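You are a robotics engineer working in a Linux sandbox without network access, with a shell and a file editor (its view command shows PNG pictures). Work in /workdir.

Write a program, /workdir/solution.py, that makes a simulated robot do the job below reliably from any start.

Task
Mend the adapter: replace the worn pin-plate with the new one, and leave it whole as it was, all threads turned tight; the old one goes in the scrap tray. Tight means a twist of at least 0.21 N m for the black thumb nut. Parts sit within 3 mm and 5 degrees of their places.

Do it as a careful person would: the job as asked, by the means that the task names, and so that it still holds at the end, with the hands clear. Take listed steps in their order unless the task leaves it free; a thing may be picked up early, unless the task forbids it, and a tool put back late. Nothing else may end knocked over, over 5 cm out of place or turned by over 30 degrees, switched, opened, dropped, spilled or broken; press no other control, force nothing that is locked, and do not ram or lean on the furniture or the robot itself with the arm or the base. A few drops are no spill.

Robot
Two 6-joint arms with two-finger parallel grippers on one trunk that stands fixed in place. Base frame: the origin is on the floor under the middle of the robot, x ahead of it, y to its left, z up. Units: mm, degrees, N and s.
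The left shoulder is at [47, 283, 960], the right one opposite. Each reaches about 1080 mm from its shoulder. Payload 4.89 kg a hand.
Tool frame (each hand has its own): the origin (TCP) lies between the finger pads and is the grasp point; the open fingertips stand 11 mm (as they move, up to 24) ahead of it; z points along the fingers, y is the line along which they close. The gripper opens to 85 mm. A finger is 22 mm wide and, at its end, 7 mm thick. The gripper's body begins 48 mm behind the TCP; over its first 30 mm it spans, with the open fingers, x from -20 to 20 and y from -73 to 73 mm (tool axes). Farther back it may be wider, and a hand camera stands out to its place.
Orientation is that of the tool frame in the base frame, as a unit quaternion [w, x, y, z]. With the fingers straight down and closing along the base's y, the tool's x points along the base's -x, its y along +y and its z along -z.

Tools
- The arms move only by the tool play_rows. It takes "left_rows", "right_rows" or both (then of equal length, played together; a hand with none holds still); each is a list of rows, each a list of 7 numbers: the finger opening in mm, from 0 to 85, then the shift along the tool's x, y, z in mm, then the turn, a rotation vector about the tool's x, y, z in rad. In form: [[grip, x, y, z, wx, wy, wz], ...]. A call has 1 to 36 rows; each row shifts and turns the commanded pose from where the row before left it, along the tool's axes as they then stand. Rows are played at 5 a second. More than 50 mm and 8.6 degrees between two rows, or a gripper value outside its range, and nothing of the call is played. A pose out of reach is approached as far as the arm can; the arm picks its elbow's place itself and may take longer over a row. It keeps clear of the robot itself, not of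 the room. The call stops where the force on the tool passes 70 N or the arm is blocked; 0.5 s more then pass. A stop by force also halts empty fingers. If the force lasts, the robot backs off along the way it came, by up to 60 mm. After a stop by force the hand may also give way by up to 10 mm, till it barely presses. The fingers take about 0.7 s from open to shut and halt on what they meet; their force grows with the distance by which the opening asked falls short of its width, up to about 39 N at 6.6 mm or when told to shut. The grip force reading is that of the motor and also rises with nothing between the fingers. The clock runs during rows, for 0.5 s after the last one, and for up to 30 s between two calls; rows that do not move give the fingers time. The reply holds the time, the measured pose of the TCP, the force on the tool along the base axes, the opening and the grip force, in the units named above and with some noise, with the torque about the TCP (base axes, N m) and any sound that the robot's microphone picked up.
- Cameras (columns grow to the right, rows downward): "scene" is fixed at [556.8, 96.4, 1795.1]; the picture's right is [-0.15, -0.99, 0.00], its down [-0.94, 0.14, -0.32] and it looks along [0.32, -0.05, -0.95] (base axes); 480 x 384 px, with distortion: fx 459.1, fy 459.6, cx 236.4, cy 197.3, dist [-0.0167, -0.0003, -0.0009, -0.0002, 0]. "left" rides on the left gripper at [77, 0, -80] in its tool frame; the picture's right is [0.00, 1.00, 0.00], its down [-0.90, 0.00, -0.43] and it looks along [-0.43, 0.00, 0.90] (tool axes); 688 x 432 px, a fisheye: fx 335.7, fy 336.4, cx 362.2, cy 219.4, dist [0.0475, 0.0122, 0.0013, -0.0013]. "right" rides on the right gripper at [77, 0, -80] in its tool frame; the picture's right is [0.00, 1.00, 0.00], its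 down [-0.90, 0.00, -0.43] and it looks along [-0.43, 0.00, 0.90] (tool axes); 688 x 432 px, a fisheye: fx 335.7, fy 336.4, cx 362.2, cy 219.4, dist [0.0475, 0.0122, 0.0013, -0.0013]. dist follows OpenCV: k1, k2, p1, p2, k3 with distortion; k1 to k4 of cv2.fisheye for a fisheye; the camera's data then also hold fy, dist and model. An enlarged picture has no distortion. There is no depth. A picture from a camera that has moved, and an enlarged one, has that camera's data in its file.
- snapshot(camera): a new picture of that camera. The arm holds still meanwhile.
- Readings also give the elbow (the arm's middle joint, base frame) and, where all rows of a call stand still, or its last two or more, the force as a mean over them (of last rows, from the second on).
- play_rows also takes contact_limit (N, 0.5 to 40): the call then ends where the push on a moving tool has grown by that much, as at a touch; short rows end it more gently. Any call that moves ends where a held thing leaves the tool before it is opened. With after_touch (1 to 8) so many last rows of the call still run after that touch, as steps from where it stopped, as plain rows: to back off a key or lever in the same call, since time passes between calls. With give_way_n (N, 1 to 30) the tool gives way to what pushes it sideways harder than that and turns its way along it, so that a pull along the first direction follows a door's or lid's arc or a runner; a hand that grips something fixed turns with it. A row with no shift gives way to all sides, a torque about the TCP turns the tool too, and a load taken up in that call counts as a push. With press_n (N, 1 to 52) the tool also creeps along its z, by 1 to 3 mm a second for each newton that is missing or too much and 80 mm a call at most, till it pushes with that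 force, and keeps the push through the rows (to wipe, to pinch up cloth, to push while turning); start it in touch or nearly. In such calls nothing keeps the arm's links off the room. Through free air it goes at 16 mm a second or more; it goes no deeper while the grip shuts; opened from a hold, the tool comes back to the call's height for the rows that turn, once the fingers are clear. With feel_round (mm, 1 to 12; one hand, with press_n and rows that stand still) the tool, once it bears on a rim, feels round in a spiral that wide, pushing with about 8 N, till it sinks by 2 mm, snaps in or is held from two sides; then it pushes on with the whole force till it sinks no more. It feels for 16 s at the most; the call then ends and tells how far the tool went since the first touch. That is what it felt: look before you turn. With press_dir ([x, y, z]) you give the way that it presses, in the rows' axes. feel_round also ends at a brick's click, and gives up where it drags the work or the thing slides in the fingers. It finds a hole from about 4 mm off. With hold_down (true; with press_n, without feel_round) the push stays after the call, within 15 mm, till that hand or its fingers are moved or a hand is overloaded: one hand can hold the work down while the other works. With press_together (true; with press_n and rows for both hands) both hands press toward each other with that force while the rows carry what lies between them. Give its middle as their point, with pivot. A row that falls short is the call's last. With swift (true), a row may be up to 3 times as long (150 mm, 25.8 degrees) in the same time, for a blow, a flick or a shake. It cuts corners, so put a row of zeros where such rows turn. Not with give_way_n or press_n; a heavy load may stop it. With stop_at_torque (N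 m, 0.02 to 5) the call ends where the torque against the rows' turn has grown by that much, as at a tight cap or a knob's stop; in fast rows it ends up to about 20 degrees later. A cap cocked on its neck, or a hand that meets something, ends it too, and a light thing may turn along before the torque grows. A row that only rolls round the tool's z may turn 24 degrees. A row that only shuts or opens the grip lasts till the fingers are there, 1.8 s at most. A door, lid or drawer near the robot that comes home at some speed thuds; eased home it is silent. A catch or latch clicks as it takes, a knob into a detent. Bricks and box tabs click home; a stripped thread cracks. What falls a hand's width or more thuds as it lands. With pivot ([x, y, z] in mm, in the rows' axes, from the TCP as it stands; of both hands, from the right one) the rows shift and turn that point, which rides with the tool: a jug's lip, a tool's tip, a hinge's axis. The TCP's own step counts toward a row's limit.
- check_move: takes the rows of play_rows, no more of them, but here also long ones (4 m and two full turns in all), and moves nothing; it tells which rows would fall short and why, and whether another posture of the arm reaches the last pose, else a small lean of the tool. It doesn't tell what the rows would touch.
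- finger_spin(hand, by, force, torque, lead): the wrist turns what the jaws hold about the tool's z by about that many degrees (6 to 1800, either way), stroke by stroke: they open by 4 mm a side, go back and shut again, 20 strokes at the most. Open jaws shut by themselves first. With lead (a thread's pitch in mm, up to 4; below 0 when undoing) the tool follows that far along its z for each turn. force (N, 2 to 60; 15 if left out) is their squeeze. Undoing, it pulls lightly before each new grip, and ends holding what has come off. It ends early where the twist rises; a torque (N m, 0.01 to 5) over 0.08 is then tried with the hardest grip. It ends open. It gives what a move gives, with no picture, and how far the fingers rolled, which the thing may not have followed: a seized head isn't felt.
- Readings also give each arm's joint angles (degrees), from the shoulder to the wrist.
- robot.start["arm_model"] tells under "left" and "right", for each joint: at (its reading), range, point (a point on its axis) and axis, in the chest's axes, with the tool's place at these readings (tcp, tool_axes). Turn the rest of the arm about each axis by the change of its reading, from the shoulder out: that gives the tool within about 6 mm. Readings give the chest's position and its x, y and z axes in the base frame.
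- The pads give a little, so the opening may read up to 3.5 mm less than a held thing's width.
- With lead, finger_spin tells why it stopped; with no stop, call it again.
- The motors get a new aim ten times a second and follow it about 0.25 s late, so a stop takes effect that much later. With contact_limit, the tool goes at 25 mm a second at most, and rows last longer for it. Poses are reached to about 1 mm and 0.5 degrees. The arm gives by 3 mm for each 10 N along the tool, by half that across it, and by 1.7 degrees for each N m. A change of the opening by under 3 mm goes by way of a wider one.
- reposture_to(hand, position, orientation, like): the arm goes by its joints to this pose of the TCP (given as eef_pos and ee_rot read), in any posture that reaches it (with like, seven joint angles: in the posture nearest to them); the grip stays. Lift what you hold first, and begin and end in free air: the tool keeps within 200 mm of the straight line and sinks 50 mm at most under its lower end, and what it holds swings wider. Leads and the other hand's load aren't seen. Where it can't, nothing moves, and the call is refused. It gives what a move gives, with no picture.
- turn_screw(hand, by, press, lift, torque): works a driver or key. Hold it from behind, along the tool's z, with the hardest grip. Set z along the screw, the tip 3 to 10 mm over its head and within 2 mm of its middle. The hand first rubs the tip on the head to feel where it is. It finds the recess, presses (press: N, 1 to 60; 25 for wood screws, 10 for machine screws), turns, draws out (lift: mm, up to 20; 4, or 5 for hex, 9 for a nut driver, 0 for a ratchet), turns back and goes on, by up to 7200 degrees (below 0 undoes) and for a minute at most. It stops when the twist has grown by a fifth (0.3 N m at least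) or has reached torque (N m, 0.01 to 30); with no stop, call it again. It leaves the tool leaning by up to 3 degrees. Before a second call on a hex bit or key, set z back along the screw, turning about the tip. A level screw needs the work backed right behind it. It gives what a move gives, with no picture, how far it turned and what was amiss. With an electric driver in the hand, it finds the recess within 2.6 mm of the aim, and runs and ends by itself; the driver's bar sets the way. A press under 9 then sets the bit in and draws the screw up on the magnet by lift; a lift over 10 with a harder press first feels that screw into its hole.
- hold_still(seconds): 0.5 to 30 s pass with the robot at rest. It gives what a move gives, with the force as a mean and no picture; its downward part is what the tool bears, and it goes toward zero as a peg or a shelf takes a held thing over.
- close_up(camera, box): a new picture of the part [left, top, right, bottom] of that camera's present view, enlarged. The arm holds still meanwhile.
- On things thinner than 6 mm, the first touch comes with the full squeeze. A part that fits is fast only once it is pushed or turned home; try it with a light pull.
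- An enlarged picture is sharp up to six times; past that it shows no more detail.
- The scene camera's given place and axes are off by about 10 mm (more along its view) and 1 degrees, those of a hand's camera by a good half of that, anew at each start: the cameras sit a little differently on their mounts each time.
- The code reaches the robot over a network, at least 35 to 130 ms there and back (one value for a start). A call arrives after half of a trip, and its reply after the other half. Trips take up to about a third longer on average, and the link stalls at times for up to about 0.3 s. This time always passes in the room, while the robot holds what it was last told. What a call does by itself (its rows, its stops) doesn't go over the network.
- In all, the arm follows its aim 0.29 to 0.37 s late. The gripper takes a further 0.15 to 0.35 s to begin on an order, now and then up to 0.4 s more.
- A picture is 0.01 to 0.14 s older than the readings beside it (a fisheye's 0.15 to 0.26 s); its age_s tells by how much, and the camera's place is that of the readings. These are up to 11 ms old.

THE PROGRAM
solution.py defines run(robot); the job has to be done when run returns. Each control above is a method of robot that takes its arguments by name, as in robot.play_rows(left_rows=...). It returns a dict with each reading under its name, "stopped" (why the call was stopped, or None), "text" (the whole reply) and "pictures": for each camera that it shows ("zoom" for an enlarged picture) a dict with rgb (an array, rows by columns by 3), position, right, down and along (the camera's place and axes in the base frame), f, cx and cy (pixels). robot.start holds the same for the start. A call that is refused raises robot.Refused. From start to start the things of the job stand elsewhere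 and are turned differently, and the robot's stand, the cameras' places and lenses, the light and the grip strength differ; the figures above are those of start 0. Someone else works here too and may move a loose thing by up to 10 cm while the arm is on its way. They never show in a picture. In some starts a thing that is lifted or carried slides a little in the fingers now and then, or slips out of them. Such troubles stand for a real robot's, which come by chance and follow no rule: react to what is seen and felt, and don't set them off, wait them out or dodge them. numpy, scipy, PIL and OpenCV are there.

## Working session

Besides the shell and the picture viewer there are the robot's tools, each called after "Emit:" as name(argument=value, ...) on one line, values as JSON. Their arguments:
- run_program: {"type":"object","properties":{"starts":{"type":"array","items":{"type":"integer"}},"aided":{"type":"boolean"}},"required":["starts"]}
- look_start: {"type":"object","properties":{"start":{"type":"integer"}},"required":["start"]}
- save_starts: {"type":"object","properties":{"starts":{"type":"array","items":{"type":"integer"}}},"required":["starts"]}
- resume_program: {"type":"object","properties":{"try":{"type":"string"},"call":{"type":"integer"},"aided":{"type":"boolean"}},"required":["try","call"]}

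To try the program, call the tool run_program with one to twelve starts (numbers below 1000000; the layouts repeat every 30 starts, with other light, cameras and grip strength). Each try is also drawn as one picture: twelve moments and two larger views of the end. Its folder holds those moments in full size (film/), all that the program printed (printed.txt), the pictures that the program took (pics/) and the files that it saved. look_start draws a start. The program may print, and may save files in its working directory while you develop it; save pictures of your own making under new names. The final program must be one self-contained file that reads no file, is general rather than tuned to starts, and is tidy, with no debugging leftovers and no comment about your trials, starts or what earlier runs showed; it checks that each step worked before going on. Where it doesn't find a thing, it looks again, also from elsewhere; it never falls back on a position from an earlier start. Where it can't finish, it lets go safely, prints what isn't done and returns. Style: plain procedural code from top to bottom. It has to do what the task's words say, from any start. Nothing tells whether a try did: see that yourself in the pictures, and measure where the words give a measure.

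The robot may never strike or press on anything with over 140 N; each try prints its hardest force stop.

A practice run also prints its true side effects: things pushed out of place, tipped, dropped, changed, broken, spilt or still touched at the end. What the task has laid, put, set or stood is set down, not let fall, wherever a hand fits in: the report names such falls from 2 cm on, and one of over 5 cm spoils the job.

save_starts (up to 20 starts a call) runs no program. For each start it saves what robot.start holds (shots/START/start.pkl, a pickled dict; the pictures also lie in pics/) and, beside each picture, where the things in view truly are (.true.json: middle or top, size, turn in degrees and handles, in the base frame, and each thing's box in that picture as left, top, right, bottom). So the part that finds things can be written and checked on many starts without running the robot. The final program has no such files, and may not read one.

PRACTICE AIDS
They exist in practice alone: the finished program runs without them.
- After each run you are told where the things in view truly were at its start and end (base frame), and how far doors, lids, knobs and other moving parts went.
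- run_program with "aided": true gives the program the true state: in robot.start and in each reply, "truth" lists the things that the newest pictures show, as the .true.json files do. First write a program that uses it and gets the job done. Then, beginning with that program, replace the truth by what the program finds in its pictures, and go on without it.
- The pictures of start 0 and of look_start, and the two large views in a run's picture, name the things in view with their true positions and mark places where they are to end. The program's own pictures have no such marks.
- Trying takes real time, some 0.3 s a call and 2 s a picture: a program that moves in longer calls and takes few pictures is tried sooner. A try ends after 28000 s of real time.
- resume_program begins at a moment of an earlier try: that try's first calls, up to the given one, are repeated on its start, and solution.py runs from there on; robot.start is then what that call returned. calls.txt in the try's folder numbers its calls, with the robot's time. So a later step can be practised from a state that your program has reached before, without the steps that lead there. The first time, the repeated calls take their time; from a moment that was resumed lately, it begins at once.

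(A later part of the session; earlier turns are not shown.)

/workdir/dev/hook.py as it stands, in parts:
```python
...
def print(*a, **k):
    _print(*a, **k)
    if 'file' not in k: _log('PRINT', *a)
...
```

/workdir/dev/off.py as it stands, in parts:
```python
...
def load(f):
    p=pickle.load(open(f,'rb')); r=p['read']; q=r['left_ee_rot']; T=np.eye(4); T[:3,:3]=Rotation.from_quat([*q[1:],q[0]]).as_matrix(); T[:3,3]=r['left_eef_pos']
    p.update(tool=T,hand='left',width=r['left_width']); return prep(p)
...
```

```bash
cd /workdir && cat src/c_motion.py src/d_find.py
```

```text
# ---------------------------------------------------------------- moving

def call(control, **arguments):
    """Use one of the robot's controls and keep the readings that it gives."""
    reply = getattr(world['robot'], control)(**arguments)
    world['read'].update(reply)
    return reply


def tool_of(hand):
    turn = Rotation.from_quat(np.roll(world['read'][hand + '_ee_rot'], -1))
    return pose(world['read'][hand + '_eef_pos'], turn.as_rotvec(degrees=True))


def downward(position, yaw, lean=(0, 0, 0)):
    """The tool's pose with the fingers down and its x turned to yaw, then leant over."""
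    return pose(position, lean) @ pose(turn=(0, 0, yaw)) @ pose(turn=(180, 0, 0))


def coordinates(hand, tool):
    """The position, yaw and lean of a tool pose. The yaw jumps only where the wrist can't go."""
    lean = unit(np.cross([0, 0, -1], tool[:3, 2])) * (180 - tilt_of(tool))
    arm = world['read']['arm_model'][hand]
    aside = np.subtract(arm['tcp'], arm['point'][0]) @ arm['axis'][1]
    x, y, _ = apply(tool, (0, 0, -242)) - arm['point'][0]
    outward = np.degrees(np.arctan2(y, x) - np.arcsin(aside / np.hypot(x, y)))
    return np.r_[tool[:3, 3], outward + (yaw_of(pose(turn=-lean) @ tool) - outward) % 360, lean]


def line(hand, start, end, step=40):
    """The poses on the straight way from start (left out) to end, a row apart."""
    first, last = coordinates(hand, start), coordinates(hand, end)
    way = last - first
    count = int(max(norm(way[:3]) / step, (abs(way[3]) + norm(way[4:])) / 8)) + 1
    return [downward(c[:3], c[3], c[4:]) for c in np.linspace(first, last, count + 1)[1:]]


def obstacles(name):
    """Points on all known things but this one and its riders."""
    skipped = with_riders(name, np.eye(4))
    return np.vstack([np.empty((0, 3))] + [points_of(other, at) for other, at in world['at'].items()
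                                           if other not in skipped])


def route(hand, end):
    """The poses on a way to end that rises, passes over what stands near it, and comes down."""
    start, name = tool_of(hand), world['held'].get(hand)
    points = obstacles(name)
    load = np.vstack([solid['corners'] for solid in finger_solids(world['read'][hand + '_width'])])
    if name:
        load = np.r_[load, points_of(name, inv(start) @ world['at'][name])]
    way = [start] + line(hand, start, end, 30)
    floors = [points[norm(points[:, :2] - tool[:2, 3], axis=1) < 115, 2]
              .max(initial=world['bench'] + 30) + CLEAR for tool in way]
    heights = np.array([floor - (load @ tool[2, :3]).min() for floor, tool in zip(floors, way)])
    heights = np.minimum(np.maximum.accumulate(heights), np.maximum.accumulate(heights[::-1])[::-1])
    way = [raised(tool, max(0, height - tool[2, 3])) for height, tool in zip(heights, way)]
    across = [tool for a, b in zip(way, way[1:]) for tool in line(hand, a, b)]
    return (line(hand, start, way[0], 25) + [way[0]] + across + [way[-1]]
            + line(hand, way[-1], end, 25))


def rows_for(hand, poses):
    steps = [inv(a) @ b for a, b in zip([tool_of(hand)] + poses, poses)]
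    return [np.r_[world['grip'][hand], step[:3, 3], np.radians(turn_of(step))].round(6).tolist()
            for step in steps]


def reaches(hand, end):
    """Whether the arm can go to this pose."""
    poses = line(hand, tool_of(hand), end)[::-5][::-1]
    return 'fall short' not in call('check_move', **{hand + '_rows': rows_for(hand, poses)})['text']


def grips(hand, name):
    """Whether the fingers stand as far apart as the thing is wide."""
    return -4 < world['read'][hand + '_width'] - THINGS[name]['hold'][0] < 2.5


def follow(hand, poses, **limits):
    """Move through these poses and come to rest. Returns whether one of the limits stopped it."""
    start, rows = tool_of(hand), rows_for(hand, poses + [poses[-1]] * 2)
    for first in range(0, len(rows), 36):
        stopped = call('play_rows', **{hand + '_rows': rows[first:first + 36]}, **limits)['stopped']
        if stopped:
            break
    if hand in world['held']:
        name = world['held'][hand]
        world['at'].update(with_riders(name, tool_of(hand) @ inv(start) @ world['at'][name]))
        if not grips(hand, name):
            del world['held'][hand]
            raise Trouble(f'the {name} has slipped out of the fingers')
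    if stopped and not limits:
        raise Trouble(f'the {hand} arm stopped: {stopped}')
    return bool(stopped)


def move(hand, end, step=40, **limits):
    return follow(hand, line(hand, tool_of(hand), end, step), **limits)


def travel(hand, end):
    follow(hand, route(hand, end))


def set_grip(hand, opening):
    world['grip'][hand] = opening
    follow(hand, [tool_of(hand)])


def align(hand, goal):
    """Nudge the tool till its readings agree with the goal; the joints have some play."""
    for _ in range(6):
        miss = inv(tool_of(hand)) @ goal
        if norm(miss[:3, 3] * [1, 1, 0.4]) < 0.4 and norm(turn_of(miss) * [0.5, 0.5, 1]) < 0.4:
            break
        move(hand, goal, 10)


def lower(hand, depth, step, force=3):
    """Go straight down by this depth, or till a touch. Returns whether there was one."""
    return move(hand, raised(tool_of(hand), -depth), step, contact_limit=force)


def roll(hand, angle, pitch=0.0, about=(0, 0, 0), **limits):
    """Turn round a line along the tool's z, following a thread of that pitch."""
    axis = tool_of(hand) @ pose(about)
    turns = np.linspace(0, angle, int(abs(angle) / 23.9) + 2)[1:]
    return follow(hand, [axis @ pose((0, 0, pitch * turn / 360), (0, 0, turn)) @ inv(pose(about))
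                         for turn in turns], **limits)


def wrist_of(hand):
    """How far the wrist is rolled from its middle, in the sense that tightens."""
    arm = world['read']['arm_model'][hand]
    sense = np.sign(np.dot(arm['axis'][-1], arm['tool_axes'][2]))
    return sense * world['read'][hand + '_joint angles'][-1]


# ---------------------------------------------------------------- finding things

def view_from(hand, picture):
    return dict(picture, hand=hand, tool=tool_of(hand),
                fingers=finger_solids(world['read'][hand + '_width']),
                smooth=cv2.GaussianBlur(picture['rgb'].astype(np.float32) / 120, (0, 0), 0.9))


def close_view(hand, name):
    """An enlarged picture of the place where a thing is thought to be."""
    lens = dict(world['lens'][hand], hand=hand, tool=tool_of(hand))
    size = np.array(lens['rgb'].shape[1::-1])
    pixels = np.clip(project(lens, points_of(name, world['at'][name])), 0, size)
    half = np.clip(np.ptp(pixels, axis=0).max() / 2 + 25, 90, size.min() / 2)
    middle = np.clip((pixels.min(0) + pixels.max(0)) / 2, half, size - half)
    box = np.r_[middle - half, middle + half].round().astype(int).tolist()
    return view_from(hand, call('close_up', camera=hand, box=box)['pictures']['zoom'])


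def wide_view(hand):
    """A whole picture from the hand. It also renews the map of where the bench is bare."""
    view = view_from(hand, call('snapshot', camera=hand)['pictures'][hand])
    if hand not in world['gain']:
        above_fingers = view['smooth'][:len(view['smooth']) * 2 // 3]
        world['gain'][hand] = np.float32(BENCH_COLOUR) / np.median(above_fingers, axis=(0, 1))
    shades, seen = flatten(view, world['bench'], world['at'])
    world['bare'][seen] = coloured(shades, ['bench'])[seen]
    return view


def flatten(view, height, scene):
    """The picture's hues laid out on the map at this height, and where the scene hides nothing."""
    points = np.dstack([MAP, np.full(MAP.shape[:2], height)]).reshape(-1, 3)
    pixels = project(view, points).reshape(MAP.shape).astype(np.float32)
    flat = cv2.remap(view['smooth'], pixels, None, cv2.INTER_LINEAR) * world['gain'][view['hand']]
    shades = cv2.cvtColor(flat, cv2.COLOR_RGB2HSV)
    shades[..., 0] = (shades[..., 0] + 60) % 360 - 60
    seen = unit(camera_of(view)[:3, 3] - points)[:, 2] > 0.4
    seen[seen] = in_sight(view, points[seen], scene)
    return shades, seen.reshape(MAP.shape[:2])


def coloured(shades, colours):
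    return np.any([cv2.inRange(shades, *np.float32(COLOURS[colour])) for colour in colours], axis=0)


def gaps_round(name, turned):
    """For the cells round a thing's middle, how far each lies from the thing, turned so."""
    outline = (points_of(name, turned @ pose(-middle_of(name)))[:, :2] / CELL).round()
    half = int(np.abs(outline).max() + 55 / CELL)
    outside = np.ones((2 * half + 1, 2 * half + 1), np.uint8)
    cv2.fillConvexPoly(outside, cv2.convexHull(outline.astype(np.int32) + half), 0)
    return cv2.distanceTransform(outside, cv2.DIST_L2, 5) * CELL


def sightings(view, name):
    """Rough poses at which the picture has a patch of the thing's colour and shape."""
    riders, middle = with_riders(name, np.eye(4)), middle_of(name)
    others = {other: at for other, at in world['at'].items() if other not in riders}
    height = world['bench'] + middle[2]
    shades, seen = flatten(view, height, others)
    patches = np.float32(coloured(shades, THINGS[name]['colours']) & seen)
    ground = np.float32(np.where(seen, coloured(shades, ['bench']), 0.5)) - patches
    turns = [pose(turn=(0, 0, yaw)) for yaw in range(0, 180, 180 if name in NUTS else 5)]
    scores = []
    for turned in turns:
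        gaps = gaps_round(name, turned)
        inner, ring = np.float32(gaps == 0), np.float32((gaps > 4) & (gaps < 15 + middle[2]))
        scores.append(cv2.filter2D(patches, -1, inner / inner.sum()) ** 2
                      * (1 + cv2.filter2D(ground, -1, ring / ring.sum())))
    scores, found = np.array(scores), []
    while scores.max() > 0.2 and len(found) < 4:
        turn, row, column = np.unravel_index(scores.argmax(), scores.shape)
        found.append(pose((*MAP[row, column], height)) @ turns[turn] @ pose(-middle))
        scores[:, norm(MAP - MAP[row, column], axis=2) < 30 + 2 * middle[2]] = 0
    return found


def either_way(name, at):
    """The thing with its riders at this pose and, unless both ends are alike, turned round."""
    yaws = (0,) if name in NUTS + ('bridge', 'scrap tray') else (0, 180)
    return [with_riders(name, at @ pose(turn=(0, 0, yaw))) for yaw in yaws]


def spot(view, name):
    """Look for a thing in a whole picture and note its pose. Returns whether it is there."""
    before = world['at'].get(name, np.eye(4))
    guesses = [with_riders(name, at @ pose(turn=(0, 0, 180 * (at[:3, 0] @ before[:3, 0] < 0))))
               for at in sightings(view, name)]
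    quality, fit = best_fit(view, guesses, (15, 15, 0, 0, 0, 8 * (name not in NUTS)))
    if quality > GOOD_FIT:
        world['at'].update(fit)
    return quality > GOOD_FIT


def confirm(hand, name):
    """Measure a thing that should lie where it was last seen. Returns whether it does."""
    at = world['at'][name]
    loose = name != 'base' and not sits_on(name)
    guesses = either_way(name, at) if loose else [with_riders(name, at)]
    quality, fit = best_fit(close_view(hand, name), guesses, (8, 8, 0, 0, 0, 5 * (name not in NUTS)))
    if quality > GOOD_FIT:
        world['at'].update(fit)
    return quality > GOOD_FIT


def lookouts(hand):
    return [downward((x, y, world['bench'] + 290), 180) for x, y in LOOKOUTS[hand]]


def find(hand, name):
    """Locate a thing: where it was last seen, else anywhere in sight, else from elsewhere."""
    if name in world['at'] and (confirm(hand, name) or spot(wide_view(hand), name)):
        return
    for lookout in lookouts(hand):
        travel(hand, lookout)
        if spot(wide_view(hand), name):
            return
    raise Trouble(f'the {name} is nowhere to be seen')


def hover(hand, name, place):
    """Go to the tool pose that place() gives for a thing, till a look from there bears it out."""
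    for _ in range(5):
        travel(hand, place())
        find(hand, name)
        miss = inv(tool_of(hand)) @ place()
        if norm(miss[:3, 3]) < 8 and norm(turn_of(miss)) < 8:
            return
    raise Trouble(f'the hand does not get over the {name}')


def calibrate(hand, names):
    """Find these things, stacked as one, and measure the camera's mount on views all round them."""
    def stack(at):
        return {name: at @ pose(THINGS[name].get('seat', (0, 0, 0))) for name in names}

    first, given, play = names[0], world['mount'][hand], (6, 6, 6, 1, 1, 1)
    for lookout in lookouts(hand):
        travel(hand, lookout)
        view = wide_view(hand)
        quality, fit = best_fit(view, map(stack, sightings(view, first)), (15, 15, 6, 0, 0, 8))
        if quality < GOOD_FIT - 0.15:
            continue
        at = raised(fit[first], world['bench'] - fit[first][2, 3])
        world['at'].update(stack(at))
        wide, close = [view], []
        for yaw, lean in ((90, 0), (180, 0), (180, 30), (270, 0)):
            over = downward(apply(at, (0, 0, 60)), yaw) @ pose(turn=(0, -lean, 0))
            travel(hand, over @ pose((0, 0, -130)))
            wide.append(view_from(hand, call('snapshot', camera=hand)['pictures'][hand]))
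            at = fit_edges(wide, stack(at), (20, 20, 0, 0, 0, 5), play, (40, 24, 16, 8, 4))[first]
            world['at'].update(stack(at))
            close.append(close_view(hand, first))
        fit = max(stack(at), stack(at @ pose(turn=(0, 0, 180))), key=lambda way: support(close, way))
        fit = fit_edges(close, fit, (20, 20, 3 * (hand == WORKER), 0, 0, 10), play, (6, 4, 3, 2))
        if support(close, fit) > GOOD_FIT + 0.15:
            world['at'].update(fit)
            world['bench'] = fit[first][2, 3]
            return
        world['mount'][hand] = given
    raise Trouble(f'the {first} is nowhere to be seen')


def free_cells(name, turned, hands, margin):
    """Where the thing, turned so, has this much bare bench round it and these hands reach it."""
    taken = cv2.morphologyEx(np.float32(~world['bare']), cv2.MORPH_OPEN, np.ones((3, 3)))
    riders = with_riders(name, turned)
    for other, at in world['at'].items():
        if other not in riders:
            cells = ((points_of(other, at)[:, :2] - MAP[0, 0]) / CELL).round().astype(np.int32)
            cv2.fillConvexPoly(taken, cv2.convexHull(cells), 1)
    free = cv2.filter2D(taken, -1, np.float32(gaps_round(name, turned) < margin)) < 5
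    for hand in hands:
        free &= norm(MAP - world['read']['arm_model'][hand]['point'][0][:2], axis=2) < 865
    return free
```

```bash
cd /workdir && cat src/e_handle.py src/f_job.py
```

```text
# ---------------------------------------------------------------- taking and placing

def opening_for(name):
    return THINGS[name]['hold'][0] + 11


def best_grip(hand, name):
    """The tool pose for taking a thing: upright over its middle, if room and reach allow."""
    at, (width, foot, _) = world['at'][name], THINGS[name]['hold']
    points, solids = obstacles(name), finger_solids(opening_for(name)) + [CAMERA_BODY]
    points = points[np.argsort(norm(points - at[:3, 3], axis=1))[:2000]]
    yaws = np.arange(0, 360, 30) - yaw_of(at) if name in NUTS else (0, 180)
    shifts = (0,) if name in NUTS + ('board',) or sits_on(name) else (0, 20, -20, 40, -40, 58, -58)
    choices = []
    for yaw, shift, lean, lift in product(yaws, shifts, (0, 20, -20), (2, 6)):
        tip = downward((shift, 0, foot + lift + 11 * abs(np.sin(np.radians(lean)))), yaw)
        tool = at @ tip @ pose(turn=(0, lean, 0)) @ pose((0, 0, -fingertip(width)))
        squeeze = max(depth_in(solid, apply(inv(tool), points)) for solid in solids) + 1.5
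        wrist = abs(yaw_of(tool) % 360 - 170)
        choices.append((200 * max(squeeze, 0) + abs(shift) + 3 * abs(lean) + 18 * lift
                        + wrist / 20, tool))
    for _, tool in sorted(choices, key=lambda choice: choice[0])[:40]:
        if reaches(hand, raised(tool, HOVER if sits_on(name) else 50)):
            return tool
    raise Trouble(f'the {name} is out of reach')


def close_on(hand, name):
    set_grip(hand, 0)
    if not grips(hand, name):
        release(hand, name)
        raise Trouble(f'the fingers have missed the {name}')


def release(hand, name):
    """Open the fingers and draw them up."""
    world['held'].pop(hand, None)
    set_grip(hand, opening_for(name))
    move(hand, raised(tool_of(hand), HOVER), 10)


def reach_round(hand, name):
    """Bring the open fingers down on both sides of a thing."""
    world['grip'][hand] = opening_for(name)
    if sits_on(name):
        hover(hand, 'base', lambda: raised(best_grip(hand, name), HOVER))
    hover(hand, name, lambda: raised(best_grip(hand, name), HOVER))
    grip = best_grip(hand, name)
    align(hand, raised(grip, HOVER - 5))
    if move(hand, grip, 3, contact_limit=4) and apart(tool_of(hand), grip) > 2.5:
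        release(hand, name)
        raise Trouble(f'the fingers have met something over the {name}')
    align(hand, grip)


def take(hand, name):
    """Grip a thing and lift it clear; a nut on its thread is turned off first."""
    reach_round(hand, name)
    seated = sits_on(name)
    if seated and name in NUTS:
        unscrew(hand, name)
    else:
        close_on(hand, name)
    world['held'][hand] = name
    if seated:
        rise = height_over(name, seat_of(name)) - THINGS[name]['entry'] - 3
        if lower(hand, rise, 5, 8):
            lower(hand, height_over(name, seat_of(name)), 2)
            release(hand, name)
            raise Trouble(f'the {name} has stuck on the posts')


def height_over(name, place):
    return world['at'][name][2, 3] - place[2, 3]


def measure_held(hand):
    """See how the held thing sits in the fingers; it may have slid or swung between the pads."""
    name, tool = world['held'][hand], tool_of(hand)
    at = world['at'][name]
    if name in NUTS:
        at = at @ pose(turn=(0, 0, yaw_of(inv(at) @ tool)))
    view = close_view(hand, name)
    freedom = (6, 1, 3, 0, 0, 0) if name in NUTS else (6, 1, 3, 0.3, 3, 1.5)
    quality, fit = best_fit(view, [with_riders(name, at)], freedom)
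    if quality < GOOD_FIT + 0.15:
        pads = tool @ pose((0, 0, fingertip(THINGS[name]['hold'][0]) - 5))
        guesses = [with_riders(name, pads @ pose((slide, 0, sag), (0, swing, 0)) @ inv(pads) @ at)
                   for slide, sag, swing in product((0, 8, -8), (0, 5), (0, 10, -10))]
        quality, fit = best_fit(view, guesses, (6, 1, 3, 0.3, 8, freedom[5]))
    if quality < GOOD_FIT:
        raise Trouble(f'the {name} cannot be made out in the fingers')
    world['at'].update(fit)


def tool_for(hand, place):
    """The tool pose that brings the held thing to this place."""
    return place @ inv(world['at'][world['held'][hand]]) @ tool_of(hand)


def touch_down(hand, place):
    """Lower the held thing till it bears. Returns whether that is at the place's height."""
    name = world['held'][hand]
    for _ in range(4):
        height = height_over(name, place)
        touched = lower(hand, height - 4, 4) if height > 6 else lower(hand, height + 4, 1)
        if touched and height_over(name, place) < 1.5:
            return True
        if touched:
            sideways = np.multiply(world['read'][hand + '_ft_force'], (0.15, 0.15, 0))
            move(hand, pose(sideways + (0, 0, 3)) @ tool_of(hand))
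    return False


def set_down(hand, place):
    name = world['held'][hand]
    move(hand, tool_for(hand, raised(place, height_over(name, place))), 10)
    if not touch_down(hand, place):
        raise Trouble(f'the {name} has not come to rest at the right height')
    release(hand, name)
    world['at'].update(with_riders(name, place))


def park(hand, name, hands=(WORKER,)):
    """Set the held thing down on bare bench near the adapter, where these hands reach it."""
    near = world['at']['base'][:2, 3] + ((-150, -150) if HELPER in hands else (-130, 150))
    heading = 180 if name in NUTS else 90
    turned = pose(turn=(0, 0, heading + yaw_of(world['at'][name]) - yaw_of(tool_of(hand))))
    for margin, lookout in zip((50, 50, 42, 35), cycle(lookouts(hand))):
        free = free_cells(name, turned, hands, margin)
        if not free.any():
            travel(hand, lookout)
            wide_view(hand)
            continue
        cell = tuple(np.argwhere(free)[norm(MAP[free] - near, axis=1).argmin()])
        place = pose((*MAP[cell], world['bench'])) @ turned
        travel(hand, tool_for(hand, raised(place, 40)))
        measure_held(hand)
        wide_view(hand)
        if free_cells(name, turned, hands, margin - 20)[cell]:
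            set_down(hand, place)
            return
    raise Trouble(f'there is no room on the bench for the {name}')


def pass_on(hand, name):
    """Lay the held thing where the other hand can take it."""
    park(hand, name, (WORKER, HELPER))


def scrap(hand, name):
    """Lay the held thing on the floor of the scrap tray."""
    def place():
        ways = [world['at']['scrap tray'] @ pose((0, 0, 4), (0, 0, yaw)) for yaw in (0, 180)]
        return max(ways, key=lambda way: way[:3, 0] @ world['at'][name][:3, 0])

    hover(hand, 'scrap tray', lambda: tool_for(hand, raised(place(), 42)))
    measure_held(hand)
    set_down(hand, place())
    move(hand, raised(tool_of(hand), 80))
    if not confirm(hand, name):
        raise Trouble(f'the {name} is not seen in the scrap tray')


def over_seat(name, height):
    """The pose of a part this far over its seat; a nut keeps the yaw that it has."""
    seat = raised(seat_of(name), height)
    return pose(seat[:3, 3], (0, 0, yaw_of(world['at'][name]))) if name in NUTS else seat


def thread_on(hand, name):
    """Bring the held part over the posts and down till their tips are in its holes."""
    entry = THINGS[name]['entry']
    held = inv(world['at'][name]) @ tool_of(hand)
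    if abs(held[0, 3]) > 25 or tilt_of(held) < 172:
        park(hand, name)
        take(hand, name)
    for aside in ((0, 0), (0, 0), *circle(4)):
        hover(hand, 'base', lambda: tool_for(hand, over_seat(name, entry + CLEAR)))
        if name in NUTS:
            roll(hand, -WRIST - wrist_of(hand))
        measure_held(hand)
        align(hand, tool_for(hand, pose((*aside, 0)) @ over_seat(name, entry + 2.5)))
        lower(hand, 9, 1)
        if height_over(name, seat_of(name)) < entry - 2.3:
            return
    raise Trouble(f'the {name} does not go onto the posts')


def fit(hand, name):
    """Put the held part in its place on the adapter."""
    thread_on(hand, name)
    if name in NUTS:
        screw_down(hand, name)
    elif not touch_down(hand, seat_of(name)):
        raise Trouble(f'the {name} does not go down to its seat')
    release(hand, name)
    world['at'].update(with_riders(name, seat_of(name)))
    if not confirm(hand, name) or apart(world['at'][name], seat_of(name)) > 2.5:
        raise Trouble(f'the {name} is not seen on its seat')


# ---------------------------------------------------------------- the nuts

def new_stroke(hand, name, wrist, height):
    """Let go of a nut that is this far up its thread, roll the wrist to there and grip anew."""
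    width, foot, _ = THINGS[name]['hold']
    world['at'][name] = raised(seat_of(name), height)
    set_grip(hand, opening_for(name))
    roll(hand, wrist - wrist_of(hand))
    middle = apply(world['at'][name], (0, 0, foot + 2 + fingertip(width)))
    move(hand, downward(middle, yaw_of(tool_of(hand))))
    close_on(hand, name)


def on_thread(hand):
    """Whether the gripped nut resists a light pull."""
    start = tool_of(hand)
    move(hand, raised(start, 3))
    pull = -world['read'][hand + '_ft_force'][2]
    if pull > 2:
        move(hand, raised(tool_of(hand), -3))
    return pull > 2


def unscrew(hand, name):
    """Turn a nut off its thread, stroke by stroke, and keep it in the fingers."""
    lead = PITCH * 2 * WRIST / 360
    for stroke in range(14):
        height = min(stroke * lead, THREAD)
        new_stroke(hand, name, WRIST, height)
        if roll(hand, -2 * WRIST, PITCH, stop_at_torque=0.8):
            break
        if height + lead > THREAD and not on_thread(hand):
            world['at'][name] = raised(seat_of(name), height + lead + 3)
            return
    release(hand, name)
    raise Trouble(f'the {name} does not come off')


def twist(hand):
    """The torque with which the gripped nut resists tightening, as a mean of some readings."""
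    return np.mean([call('hold_still', seconds=0.5)[hand + '_moment'][2] for _ in range(3)])


def screw_down(hand, name):
    """Start the held nut on its thread, run it down and turn it tight."""
    height = THREAD
    middle = (inv(tool_of(hand)) @ world['at'][name])[:3, 3]
    for stroke in range(14):
        start = wrist_of(hand)
        stopped = roll(hand, WRIST - start, PITCH, middle * (stroke == 0), stop_at_torque=0.12)
        height = max(height - PITCH * (wrist_of(hand) - start) / 360, 0)
        if stroke == 0:
            if not on_thread(hand):
                raise Trouble(f'the {name} has not caught its thread')
            del world['held'][hand]
        if stopped and height < 2.5 and tighten(hand, name):
            return
        new_stroke(hand, name, -WRIST, height)
    release(hand, name)
    raise Trouble(f'the {name} does not get tight')


def tighten(hand, name):
    """Turn a nut that has come down on, in small steps. Returns whether it is tight."""
    if wrist_of(hand) > WRIST - 70:
        new_stroke(hand, name, 0, 0)
    reached = twist(hand)
    for _ in range(12):
        if reached > TWIST_AIM:
            break
        roll(hand, 5, PITCH)
        reached = twist(hand)
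    print(f'The {name} takes {reached:.2f} N m.')
    return reached > TWIST_ENOUGH


# ---------------------------------------------------------------- the job

def begin(robot):
    world.update(robot=robot, read=dict(robot.start), at={}, held={}, gain={}, mount={},
                 grip={WORKER: 85, HELPER: 85}, lens=robot.start['pictures'],
                 bench=BENCH_GUESS, bare=np.zeros(MAP.shape[:2], bool))
    for hand in (WORKER, HELPER):
        camera = np.eye(4)
        camera[:3] = np.transpose([world['lens'][hand][key]
                                   for key in ('right', 'down', 'along', 'position')])
        mount = inv(tool_of(hand)) @ camera
        world['mount'][hand] = pose(mount[:3, 3], turn_of(mount))


def rest(hand):
    travel(hand, downward(RESTS[hand], 180))


def survey():
    """Find the adapter and the new pin-plate, and see where the bench is bare."""
    rest(HELPER)
    calibrate(WORKER, AS_FOUND)
    travel(WORKER, lookouts(WORKER)[1])
    spot(wide_view(WORKER), 'scrap tray')
    find(WORKER, 'new pin-plate')


def bring(hand, name, put):
    """Take a thing and put it in the given way; after a mishap, go on from where things are."""
    for _ in range(6):
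        try:
            if hand not in world['held']:
                take(hand, name)
            put(hand, name)
            return
        except Trouble as trouble:
            print(f'Trying again: {trouble}.')
    raise Trouble(f'the {name} could not be put in place')


def run(robot):
    begin(robot)
    survey()
    for name in NUTS + ('bridge', 'guide plate'):
        bring(WORKER, name, park)
    bring(WORKER, 'worn pin-plate', pass_on)
    for name in ('new pin-plate', 'guide plate', 'bridge') + NUTS[::-1]:
        bring(WORKER, name, fit)
    rest(WORKER)
    calibrate(HELPER, ('scrap tray',))
    bring(HELPER, 'worn pin-plate', scrap)
    rest(HELPER)
    print('Done.')
```

```bash
cd /workdir && cat dev/build.py dev/hook.py dev/off.py dev/lg.sh dev/mont.py; ls runs
```

```text
"""build.py [final] | [until N] | [rundir step [until]]"""
import sys,glob,base64,zlib,re
src=''.join(open(f).read().rstrip()+'\n\n\n' for f in sorted(glob.glob('src/*.py'))).rstrip()+'\n'
a=sys.argv[1:]
if a[:1]!=['final']:
    st,fr,un,calls='',0,99,0
    if a[:1]==['until']: un=int(a[1])
    elif a:
        fr=int(a[1]); un=int(a[2]) if len(a)>2 else 99
        st=base64.b64encode(zlib.compress(open(f'{a[0]}/state{fr:02d}.pkl','rb').read())).decode()
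        calls=[int(l.split()[0]) for l in open(a[0]+'/log.txt') if f'STEP {fr} ' in l][0]; print('resume at call',calls)
    src+=f'\n_STATE={st!r}\n_FROM={fr}\n_UNTIL={un}\n_CALLS={calls}\n'+open('dev/hook.py').read()
open('solution.py','w').write(src); compile(src,'solution.py','exec')
print(len(src.split('\n')),'lines')


# ======== development hook
import pickle as _pk, time as _tm, base64 as _b64, zlib as _zl, sys as _sys
np.set_printoptions(suppress=True, precision=2, linewidth=200)
_G = dict(n=0, pic=0, step=0, t0=_tm.time(), truth={}, log=[], depth=0)
def _log(*a):
    with open('log.txt', 'a') as f: print('%4d %6.1f' % (_G['n'], world.get('read', {}).get('time', 0)), *a, file=f)
def _show(T): return np.r_[T[:3, 3], turn_of(T @ pose(turn=(0, 0, -yaw_of(T))))[:2], yaw_of(T)].round(2)
_print = print
def print(*a, **k):
    _print(*a, **k)
    if 'file' not in k: _log('PRINT', *a)
_call = call
def call(control, **k):
    r = _call(control, **k); _G['n'] += 1
    for t in r.get('truth', []):
        if 'centre' in t: _G['truth'].setdefault(t['name'], [])
    if 'truth' in r: _G['last'] = r['truth']
    if control in ('play_rows', 'hold_still'):
        h = 'right' if 'right_rows' in k else 'left'
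        extra = [l for l in r['text'].split('\n') if not l.startswith(('left', 'right', 'chest', 'time'))]
        _log('  ', _sys._getframe(2).f_code.co_name, _sys._getframe(3).f_code.co_name, h[0], len(k.get(h + '_rows', [])), r[h + '_eef_pos'], coordinates(h, tool_of(h))[3:6].round(1), 'q', r[h + '_joint angles'][6], 'F', r[h + '_ft_force'], 'Mz', r[h + '_moment'][2], 'w', r[h + '_width'], *[e[:150] for e in extra])
    if control == 'check_move' and 'fall short' in r['text']: _log('   check:', r['text'][:100])
    return r
def _overlay(view, guess, tag):
    im = cv2.convertScaleAbs(view['rgb'][..., ::-1].copy(), alpha=1.2)
    if guess:
        for v, P, n, e, f in match_edges([view], list(guess), {**world['at'], **guess}, 2):
            for (x, y), ok in zip(project(v, P), f): cv2.circle(im, (int(x * 16), int(y * 16)), 20, (0, 255, 0) if ok else (255, 0, 255), -1, cv2.LINE_AA, 4)
    cv2.putText(im, tag, (5, 25), 0, 0.7, (0, 255, 255), 2)
    return im
_TN = {'base': 'adapter base', 'worn pin-plate': 'worn pin-plate', 'new pin-plate': 'pin-plate', 'guide plate': 'white guide plate', 'board': 'green reference board', 'bridge': 'red hold-down bridge', 'first nut': 'black thumb nut', 'second nut': 'black thumb nut', 'scrap tray': 'scrap tray'}
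_best = best_fit
def best_fit(view, guesses, freedom, *a, **k):
    guesses = list(guesses); q, fit_ = _best(view, guesses, freedom, *a, **k); _G['pic'] += 1
    who = _sys._getframe(1).f_code.co_name; name = next(iter(fit_), '-'); tag = '%03d %s %s %.2f' % (_G['pic'], who, name, q)
    tr = [(t['centre'], t['yaw'], t['tilt']) for t in _G.get('last', []) if t['name'] == _TN.get(name) and 'centre' in t]
    _log('FIT', tag, len(guesses), _show(fit_[name]) if fit_ else '', 'd', _show(inv(guesses[0][name]) @ fit_[name]) if fit_ else '', *tr)
    cv2.imwrite('f%03d.jpg' % _G['pic'], _overlay(view, fit_, tag))
    v = {k: x for k, x in view.items() if k not in ('smooth', 'fingers', 'rgb')}; v['png'] = cv2.imencode('.png', view['rgb'])[1]; v['width'] = world['read'][view['hand'] + '_width']
    _pk.dump(dict(view=v, guesses=guesses, freedom=freedom, world=_state(False), truth=_G.get('last')), open('f%03d.pkl' % _G['pic'], 'wb'))
    return q, fit_
def _state(full=True):
    s = {k: v for k, v in world.items() if k not in ('robot', 'read', 'lens') and (full or k != 'bare')}
    if full:
        s['lens'] = {h: dict(p, rgb=np.zeros_like(p['rgb'])) for h, p in world['lens'].items()}
        s['read'] = {k: v for k, v in world['read'].items() if k != 'pictures'}
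    return s
def _step(f):
    def g(*a, **k):
        if _G['depth']: return f(*a, **k)
        _G['step'] += 1
        if _G['step'] < _FROM: return
        if _G['step'] > _UNTIL: raise SystemExit
        _log('STEP', _G['step'], f.__name__, *[x for x in a if isinstance(x, str)], 'wall %.0f' % (_tm.time() - _G['t0']))
        _pk.dump(_state(), open('state%02d.pkl' % _G['step'], 'wb'))
        _G['depth'] += 1
        try: return f(*a, **k)
        finally: _G['depth'] -= 1
    return g
for _n in ('survey', 'bring', 'rest', 'calibrate', 'inspect'):
    if _n in globals(): globals()[_n] = _step(globals()[_n])
_begin = begin
def begin(robot):
    if not _STATE: return _begin(robot)
    world.update(_pk.loads(_zl.decompress(_b64.b64decode(_STATE))), robot=robot); world['read'].update(robot.start); _G['n'] = _CALLS
_run = run
def run(robot):
    try: _run(robot)
    except SystemExit: pass
    _log('END wall %.0f' % (_tm.time() - _G['t0']))
import pickle,sys,time,glob
for f in sorted(glob.glob('src/*.py')): exec(compile(open(f).read(),f,'exec'))
sys.path.insert(0,'dev'); from mont import mont
np.set_printoptions(suppress=True,precision=2,linewidth=200)
M0=np.eye(4); M0[:3,:3]=Rotation.from_euler('ZXY',[90,-25.46,0],degrees=True).as_matrix(); M0[:3,3]=[77,0,-80]
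world.update(mount={'left':M0.copy(),'right':M0.copy()},at={},held={},bench=740.)
RUNS=sorted(glob.glob('runs/0*/data.pkl'))
def prep(p):
    p.update(fingers=finger_solids(p['width']),smooth=cv2.GaussianBlur(p['rgb'].astype(np.float32)/120,(0,0),0.9)); return p
def data(f):
    D,TR=pickle.load(open(f,'rb')); return {k:prep(v) for k,v in D.items()},TR
def load(f):
    p=pickle.load(open(f,'rb')); r=p['read']; q=r['left_ee_rot']; T=np.eye(4); T[:3,:3]=Rotation.from_quat([*q[1:],q[0]]).as_matrix(); T[:3,3]=r['left_eef_pos']
    p.update(tool=T,hand='left',width=r['left_width']); return prep(p)
def bgr(v): return v['rgb'][...,::-1].copy()
def draw(view,guess):
    im=cv2.convertScaleAbs(bgr(view),alpha=1.2)
    for v,P,n,e,f in match_edges([view],list(guess),{**world['at'],**guess},2):
        for (x,y),ok in zip(project(v,P),f): cv2.circle(im,(int(x*16),int(y*16)),24,(0,255,0) if ok else (255,0,255),-1,cv2.LINE_AA,4)
    return im
def show(T): return np.r_[T[:3,3],turn_of(T@pose(turn=(0,0,-yaw_of(T))))[:2],yaw_of(T)]
def loadfit(f):
    d=pickle.load(open(f,'rb')); v=d['view']; v['rgb']=cv2.imdecode(v['png'],1); prep(v); world.update(d['world']); return v,d
def fits(pattern,runs='runs/011*'):
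    import re
    for r in sorted(glob.glob(runs)):
        step=0;seen=set()
        for l in open(r+'/log.txt'):
            if 'STEP' in l: step=int(l.split()[3])
            if 'FIT' in l and re.search(pattern,l) and step not in seen:
                seen.add(step); yield f"{r}/f{l.split()[3]}.pkl",step
def resid(v,name,reach=6):
    sc=world['at']; P,n=contour(v,name,sc); px=project(v,P); off,ok=nearest_edges(v,px,n,reach)
    d=(P-camera_of(v)[:3,3])@camera_of(v)[:3,2]; L=apply(inv(sc[name]),P)
    nw=(n@camera_of(v)[:3,:2].T)@sc[name][:3,:3]
    return L[ok],(off*d/v['f'])[ok],nw[ok]
#!/bin/bash
# lg.sh run step [grep]
awk "/STEP $2 /{p=1;print;next} /STEP/{p=0} p" runs/$1/log.txt | sed 's/  */ /g; s/stopped in row \([0-9]*\) ([a-z]* hand): the force on.*/TOUCH\1/; s/stopped in row \([0-9]*\) ([a-z]* hand): the torque.*/TORQUE\1/; s/ move / /; s/,//g' | grep -E "${3:-.}" | cut -c1-${4:-170}
import sys,cv2,numpy as np
def mont(files,cols,out,scale=1.0):
    ims=[cv2.imread(f) if isinstance(f,str) else f for f in files]
    ims=[cv2.resize(i,None,fx=scale,fy=scale,interpolation=cv2.INTER_AREA if scale<1 else cv2.INTER_CUBIC) for i in ims]
    h=max(i.shape[0] for i in ims);w=max(i.shape[1] for i in ims)
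    rows=(len(ims)+cols-1)//cols
    M=np.zeros((rows*h,cols*w,3),np.uint8)
    for k,i in enumerate(ims):
        M[(k//cols)*h:(k//cols)*h+i.shape[0],(k%cols)*w:(k%cols)*w+i.shape[1]]=i
    cv2.imwrite(out,M)
if __name__=='__main__':
    mont(sys.argv[4:],int(sys.argv[2]),sys.argv[1],float(sys.argv[3]))
003_start0
004_start0
005_start0
006_start0
007_start0
008_start16
008_start18
009_start2
009_start3
009_start4
009_start9
010_start10
010_start14
010_start17
010_start25
011_start16
011_start18
011_start3
011_start4
```

```bash
cd /workdir && ls runs/011_start3 | head -30; ls runs/011_start3/film; cat runs/011_start*/printed.txt | cut -c1-200; grep -h STEP runs/011_start3/log.txt
```

```text
calls.txt
f001.jpg
f001.pkl
f002.jpg
f002.pkl
f003.jpg
f003.pkl
f004.jpg
f004.pkl
f005.jpg
f005.pkl
f006.jpg
f006.pkl
f007.jpg
f007.pkl
f008.jpg
f008.pkl
f009.jpg
f009.pkl
f010.jpg
f010.pkl
f011.jpg
f011.pkl
f012.jpg
f012.pkl
f013.jpg
f013.pkl
f014.jpg
f014.pkl
f015.jpg
00_0s.png
01_53s.png
02_93s.png
03_154s.png
04_244s.png
05_380s.png
06_521s.png
07_718s.png
08_889s.png
09_1094s.png
10_1278s.png
11_1532s.png
Trying again: the first nut cannot be made out in the fingers.
Trying again: the first nut cannot be made out in the fingers.
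Trying again: the bridge has slipped out of the fingers.
Trying again: the bridge is out of reach.
Trying again: the bridge is out of reach.
Trying again: the bridge is out of reach.
Trying again: the bridge is out of reach.
Trying again: the bridge is out of reach.
Traceback (most recent call last):
  File "solution.py", line 1098, in run
    try: _run(robot)
         ~~~~^^^^^^^
  File "solution.py", line 1015, in run
    bring(WORKER, name, park)
    ~~~~~^^^^^^^^^^^^^^^^^^^^
  File "solution.py", line 1087, in g
    try: return f(*a, **k)
                ~^^^^^^^^^
  File "solution.py", line 1008, in bring
    raise Trouble(f'the {name} could not be put in place')
<run_path>.Trouble: the bridge could not be put in place
Trying again: the bridge has slipped out of the fingers.
Trying again: the bridge is out of reach.
Trying again: the bridge is out of reach.
Trying again: the bridge is out of reach.
Trying again: the bridge is out of reach.
Trying again: the bridge is out of reach.
Traceback (most recent call last):
  File "solution.py", line 1098, in run
    try: _run(robot)
         ~~~~^^^^^^^
  File "solution.py", line 1018, in run
    bring(WORKER, name, fit)
    ~~~~~^^^^^^^^^^^^^^^^^^^
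  File "solution.py", line 1087, in g
    try: return f(*a, **k)
                ~^^^^^^^^^
  File "solution.py", line 1008, in bring
    raise Trouble(f'the {name} could not be put in place')
<run_path>.Trouble: the bridge could not be put in place
Trying again: the guide plate does not go down to its seat.
Trying again: the guide plate does not go down to its seat.
Trying again: the guide plate does not go down to its seat.
Trying again: the guide plate does not go down to its seat.
Trying again: the guide plate does not go down to its seat.
The second nut takes 0.14 N m.
The second nut takes 0.33 N m.
The first nut takes 0.06 N m.
The first nut takes 0.17 N m.
The first nut takes 0.04 N m.
The first nut takes 0.20 N m.
The first nut takes 0.35 N m.
Trying again: the worn pin-plate has not come to rest at the right height.
Trying again: the worn pin-plate has not come to rest at the right height.
Trying again: the worn pin-plate has not come to rest at the right height.
Trying again: the worn pin-plate has not come to rest at the right height.
Trying again: the worn pin-plate has not come to rest at the right height.
Trying again: the worn pin-plate has not come to rest at the right height.
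Traceback (most recent call last):
  File "solution.py", line 1098, in run
    try: _run(robot)
         ~~~~^^^^^^^
  File "solution.py", line 1021, in run
    bring(HELPER, 'worn pin-plate', scrap)
    ~~~~~^^^^^^^^^^^^^^^^^^^^^^^^^^^^^^^^^
  File "solution.py", line 1087, in g
    try: return f(*a, **k)
                ~^^^^^^^^^
  File "solution.py", line 1008, in bring
    raise Trouble(f'the {name} could not be put in place')
<run_path>.Trouble: the worn pin-plate could not be put in place
Trying again: the new pin-plate does not go down to its seat.
The second nut takes 0.28 N m.
Trying again: the first nut does not go onto the posts.
Trying again: the first nut has not caught its thread.
Trying again: the first nut has not caught its thread.
Trying again: the first nut does not go onto the posts.
Trying again: the first nut does not go onto the posts.
Trying again: the first nut does not go onto the posts.
Traceback (most recent call last):
  File "solution.py", line 1098, in run
    try: _run(robot)
         ~~~~^^^^^^^
  File "solution.py", line 1018, in run
    bring(WORKER, name, fit)
    ~~~~~^^^^^^^^^^^^^^^^^^^
  File "solution.py", line 1087, in g
    try: return f(*a, **k)
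                ~^^^^^^^^^
  File "solution.py", line 1008, in bring
    raise Trouble(f'the {name} could not be put in place')
<run_path>.Trouble: the first nut could not be put in place
   0    0.0 STEP 1 survey wall 0
  19   40.2 STEP 2 bring left first nut wall 64
  76  168.3 STEP 3 bring left second nut wall 284
 138  301.5 STEP 4 bring left bridge wall 526
 170  350.8 STEP 5 bring left guide plate wall 579
 196  390.3 STEP 6 bring left worn pin-plate wall 647
 224  431.7 STEP 7 bring left new pin-plate wall 694
 244  468.1 STEP 8 bring left guide plate wall 735
 360  640.2 STEP 9 bring left bridge wall 1117
 397  693.2 STEP 10 bring left second nut wall 1239
 559  945.8 STEP 11 bring left first nut wall 1968
 872 1380.4 STEP 12 rest left wall 3054
 873 1386.1 STEP 13 calibrate right wall 3058
 887 1409.3 STEP 14 bring right worn pin-plate wall 3095
```

View /workdir/start0/pics/000_scene.png

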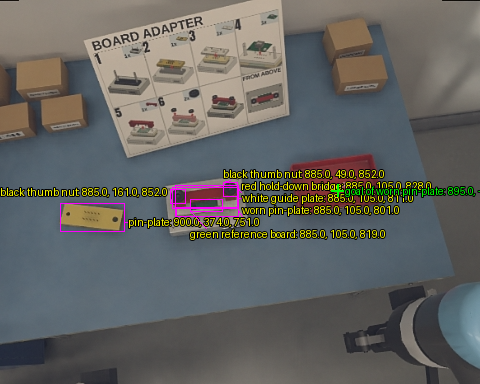

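```bash
cd /workdir && cat shots/0/pics/*scene*.true.json | python -c "
import json,sys
d=json.load(sys.stdin)
for t in (d if isinstance(d,list) else d.get('things',d)): print(json.dumps(t)[:420])"; nproc; free -g
```

```text
{"name": "pin-plate", "centre": [900.0, 374.0, 751.0], "size": [140.0, 50.0, 22.0], "yaw": 75.0, "tilt": 0, "foot_top_z": [740.0, 762.0], "box": [60, 203, 124, 231]}
{"name": "white guide plate", "centre": [885.0, 105.0, 811.0], "size": [140.0, 54.0, 18.0], "yaw": -90.0, "tilt": 0, "foot_top_z": [802.0, 820.0], "box": [175, 185, 238, 216]}
{"name": "green reference board", "centre": [885.0, 105.0, 819.0], "size": [68.0, 44.0, 14.0], "yaw": -90.0, "tilt": 0, "foot_top_z": [812.0, 826.0], "box": [190, 199, 222, 211]}
{"name": "red hold-down bridge", "centre": [885.0, 105.0, 828.0], "size": [140.0, 24.0, 32.0], "yaw": -90.0, "tilt": 0, "foot_top_z": [812.0, 844.0], "box": [172, 187, 237, 208]}
{"name": "black thumb nut", "centre": [885.0, 161.0, 852.0], "size": [30.0, 30.0, 16.0], "yaw": -90.0, "tilt": 0, "foot_top_z": [844.0, 860.0], "box": [170, 189, 185, 203]}
{"name": "black thumb nut", "centre": [885.0, 49.0, 852.0], "size": [30.0, 30.0, 16.0], "yaw": -90.0, "tilt": 0, "foot_top_z": [844.0, 860.0], "box": [223, 182, 237, 196]}
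{"name": "worn pin-plate", "centre": [885.0, 105.0, 801.0], "size": [140.0, 50.0, 22.0], "yaw": -90.0, "tilt": 0, "foot_top_z": [790.0, 812.0], "box": [176, 207, 238, 216]}
{"name": "scrap tray", "top": [895.0, -205.0, 744.0], "size": [192.0, 112.0], "yaw": -90.0}
2
               total        used        free      shared  buff/cache   available
Mem:               3           0           3           0           0           3
Swap:              0           0           0
```

```bash
cd /workdir && grep FIT runs/011_start3/log.txt | awk '{print $4,$5,$6,$7,$8}' | head -60 | tr '\n' ';'; echo; grep FIT runs/011_start18/log.txt | awk '{print $4,$5,$6,$7,$8}' | tail -22 | tr '\n' ';'
```

```text
001 calibrate base 0.94 4;002 spot scrap tray 0.98;003 spot new pin-plate 0.96;004 confirm base 0.95 1;005 confirm first nut 0.78;006 measure_held first nut 0.66;007 measure_held first nut 0.75;008 confirm base 0.94 1;009 confirm second nut 0.72;010 measure_held second nut 0.61;011 measure_held second nut 0.68;012 confirm base 0.91 1;013 confirm bridge 0.89 1;014 measure_held bridge 0.75 1;015 confirm base 0.90 1;016 confirm guide plate 0.84;017 measure_held guide plate 0.84;018 confirm base 0.97 1;019 confirm worn pin-plate 0.97;020 measure_held worn pin-plate 0.97;021 confirm new pin-plate 0.97;022 confirm base 0.96 1;023 measure_held new pin-plate 0.97;024 confirm new pin-plate 0.95;025 confirm guide plate 0.87;026 confirm base 0.97 1;027 measure_held guide plate 0.84;028 confirm base 0.97 1;029 measure_held guide plate 0.84;030 confirm base 0.96 1;031 measure_held guide plate 0.84;032 confirm base 0.97 1;033 measure_held guide plate 0.83;034 confirm base 0.97 1;035 measure_held guide plate 0.84;036 confirm base 0.96 1;037 measure_held guide plate 0.82;038 confirm base 0.96 1;039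 measure_held guide plate 0.84;040 confirm base 0.96 1;041 measure_held guide plate 0.83;042 confirm guide plate 0.85;043 confirm bridge 0.03 1;044 spot bridge 0.79 3;045 confirm bridge 0.95 1;046 confirm base 0.96 1;047 measure_held bridge 0.96 1;048 confirm bridge 0.94 1;049 confirm second nut 0.67;050 confirm base 0.93 1;051 measure_held second nut 0.69;052 measure_held second nut 0.76;053 confirm second nut 0.66;054 confirm first nut 0.68;055 confirm base 0.90 1;056 measure_held first nut 0.61;057 measure_held first nut 0.67;058 confirm base 0.82 1;059 measure_held first nut 0.64;060 measure_held first nut 0.62;
014 measure_held bridge 0.96 1;015 confirm base 0.90 1;016 confirm guide plate 0.87;017 measure_held guide plate 0.84;018 confirm base 0.96 1;019 confirm worn pin-plate 0.96;020 measure_held worn pin-plate 0.97;021 confirm new pin-plate 0.97;022 confirm base 0.96 1;023 measure_held new pin-plate 0.97;024 confirm new pin-plate 0.94;025 confirm guide plate 0.89;026 confirm base 0.93 1;027 measure_held guide plate 0.84;028 confirm guide plate 0.88;029 confirm bridge 0.97 1;030 confirm bridge 0.21 1;031 spot bridge 0.41 1;032 spot bridge 0.62 4;033 confirm bridge 0.17 1;034 spot bridge 0.44 4;035 spot bridge 0.64 4;
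```

```bash
cd /workdir && R=runs/011_start3 && python dev/mont.py /tmp/m1.jpg 3 0.62 $R/f005.jpg $R/f006.jpg $R/f014.jpg $R/f017.jpg $R/f023.jpg $R/f043.jpg $R/f044.jpg runs/011_start18/f030.jpg runs/011_start18/f031.jpg; bash dev/lg.sh 011_start3 9 . 200 | head -20
```

```text
 360 640.2 STEP 9 bring left bridge wall 1117
 362 645.4 travel hover l 20 [653.7 426.5 809.4] [90.3 0.2 -0.3] q -103.3 F [0.6 0.4 -0.8] Mz 0.0 w 34.8
 363 645.4 FIT 043 confirm bridge 0.03 1 [665.43 421.96 740.15 0. 0. 87.68] d [-8.07 -7.9 0. 0. 0. -2.55] ([639.0 379.0 756.0] -92.0 0)
 364 645.4 FIT 044 spot bridge 0.79 3 [639.07 379.11 740.15 0. 0. 87.59] d [ 9.11 0.93 0. 0. 0. -2.41] ([639.0 379.0 756.0] -92.0 0)
 367 649.7 travel hover l 8 [641.0 381.6 806.6] [87.7 0. 0.2] q -101.7 F [-0.1 0.1 0.1] Mz -0.01 w 34.8
 368 649.7 FIT 045 confirm bridge 0.95 1 [639.46 378.84 740.15 0. 0. 87.37] d [-0.25 -0.4 0. 0. 0. -0.22] ([639.0 379.0 756.0] -92.0 0)
 371 651.6 align l 3 [640.0 379.1 801.4] [87.2 -0.1 0.1] q -102.0 F [0.7 0.7 -0.2] Mz -0.02 w 34.8
 372 653.0 align l 3 [639.1 378.4 802.4] [87.2 -0.1 0.1] q -101.9 F [-0.9 0.1 -0.4] Mz 0.01 w 34.8
 373 654.3 align l 3 [639.1 378.4 802.3] [87.2 -0.1 0.1] q -101.9 F [0.3 -0.7 0.4] Mz -0.01 w 34.8
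 374 655.7 align l 3 [639.7 378.9 802.4] [87.8 0.2 -0.4] q -101.4 F [-0.5 -0.1 -0.8] Mz 0.04 w 34.8
 375 657.1 align l 3 [639.8 379.0 802.4] [87.2 0. 0.2] q -102.0 F [-0.3 -0.5 -0.1] Mz 0.0 w 34.8
 376 659.6 reach_round l 9 [639.9 379.3 781.5] [87.2 0. 0.2] q -102.0 F [-0.4 -0.7 0.9] Mz -0.04 w 34.8
 377 661.0 align l 3 [639.8 379.4 782.6] [87.2 0. 0.2] q -102.0 F [-0.2 0.6 -0.5] Mz -0.03 w 34.8
 378 662.3 align l 3 [640.0 378.9 782.5] [87.7 -0.1 -0.4] q -101.7 F [0.1 0.1 0.2] Mz 0.0 w 34.8
 379 663.7 align l 3 [638.2 378.6 781.5] [87.2 0. 0.2] q -101.9 F [0.3 -0.2 -0.3] Mz -0.03 w 34.8
 380 665.1 align l 3 [640.2 378.9 782.2] [87.2 0. 0.2] q -102.0 F [0.1 -1.2 -0.2] Mz -0.02 w 34.8
 381 666.4 align l 3 [639.5 378.6 782.2] [87.2 0. 0.2] q -101.9 F [0.3 0.5 0.7] Mz 0.0 w 34.8
 382 668.2 set_grip close_on l 3 [639.4 378.5 782.4] [87.2 0.2 -0.4] q -101.8 F [0.6 0.0 0.9] Mz 0.02 w 24.1
 383 673.0 travel hover l 20 [831.8 157.2 908.4] [89.8 0.1 -0.1] q -80.8 F [-0.6 0.0 -2.5] Mz 0.02 w 24.1
 384 673.0 FIT 046 confirm base 0.96 1 [834.98 155.33 740.15 0. 0. 89.92] d [ 0.15 -0.19 0. 0. 0. 0.05] ([833.0 155.0 798.0] -90.0 0)
```

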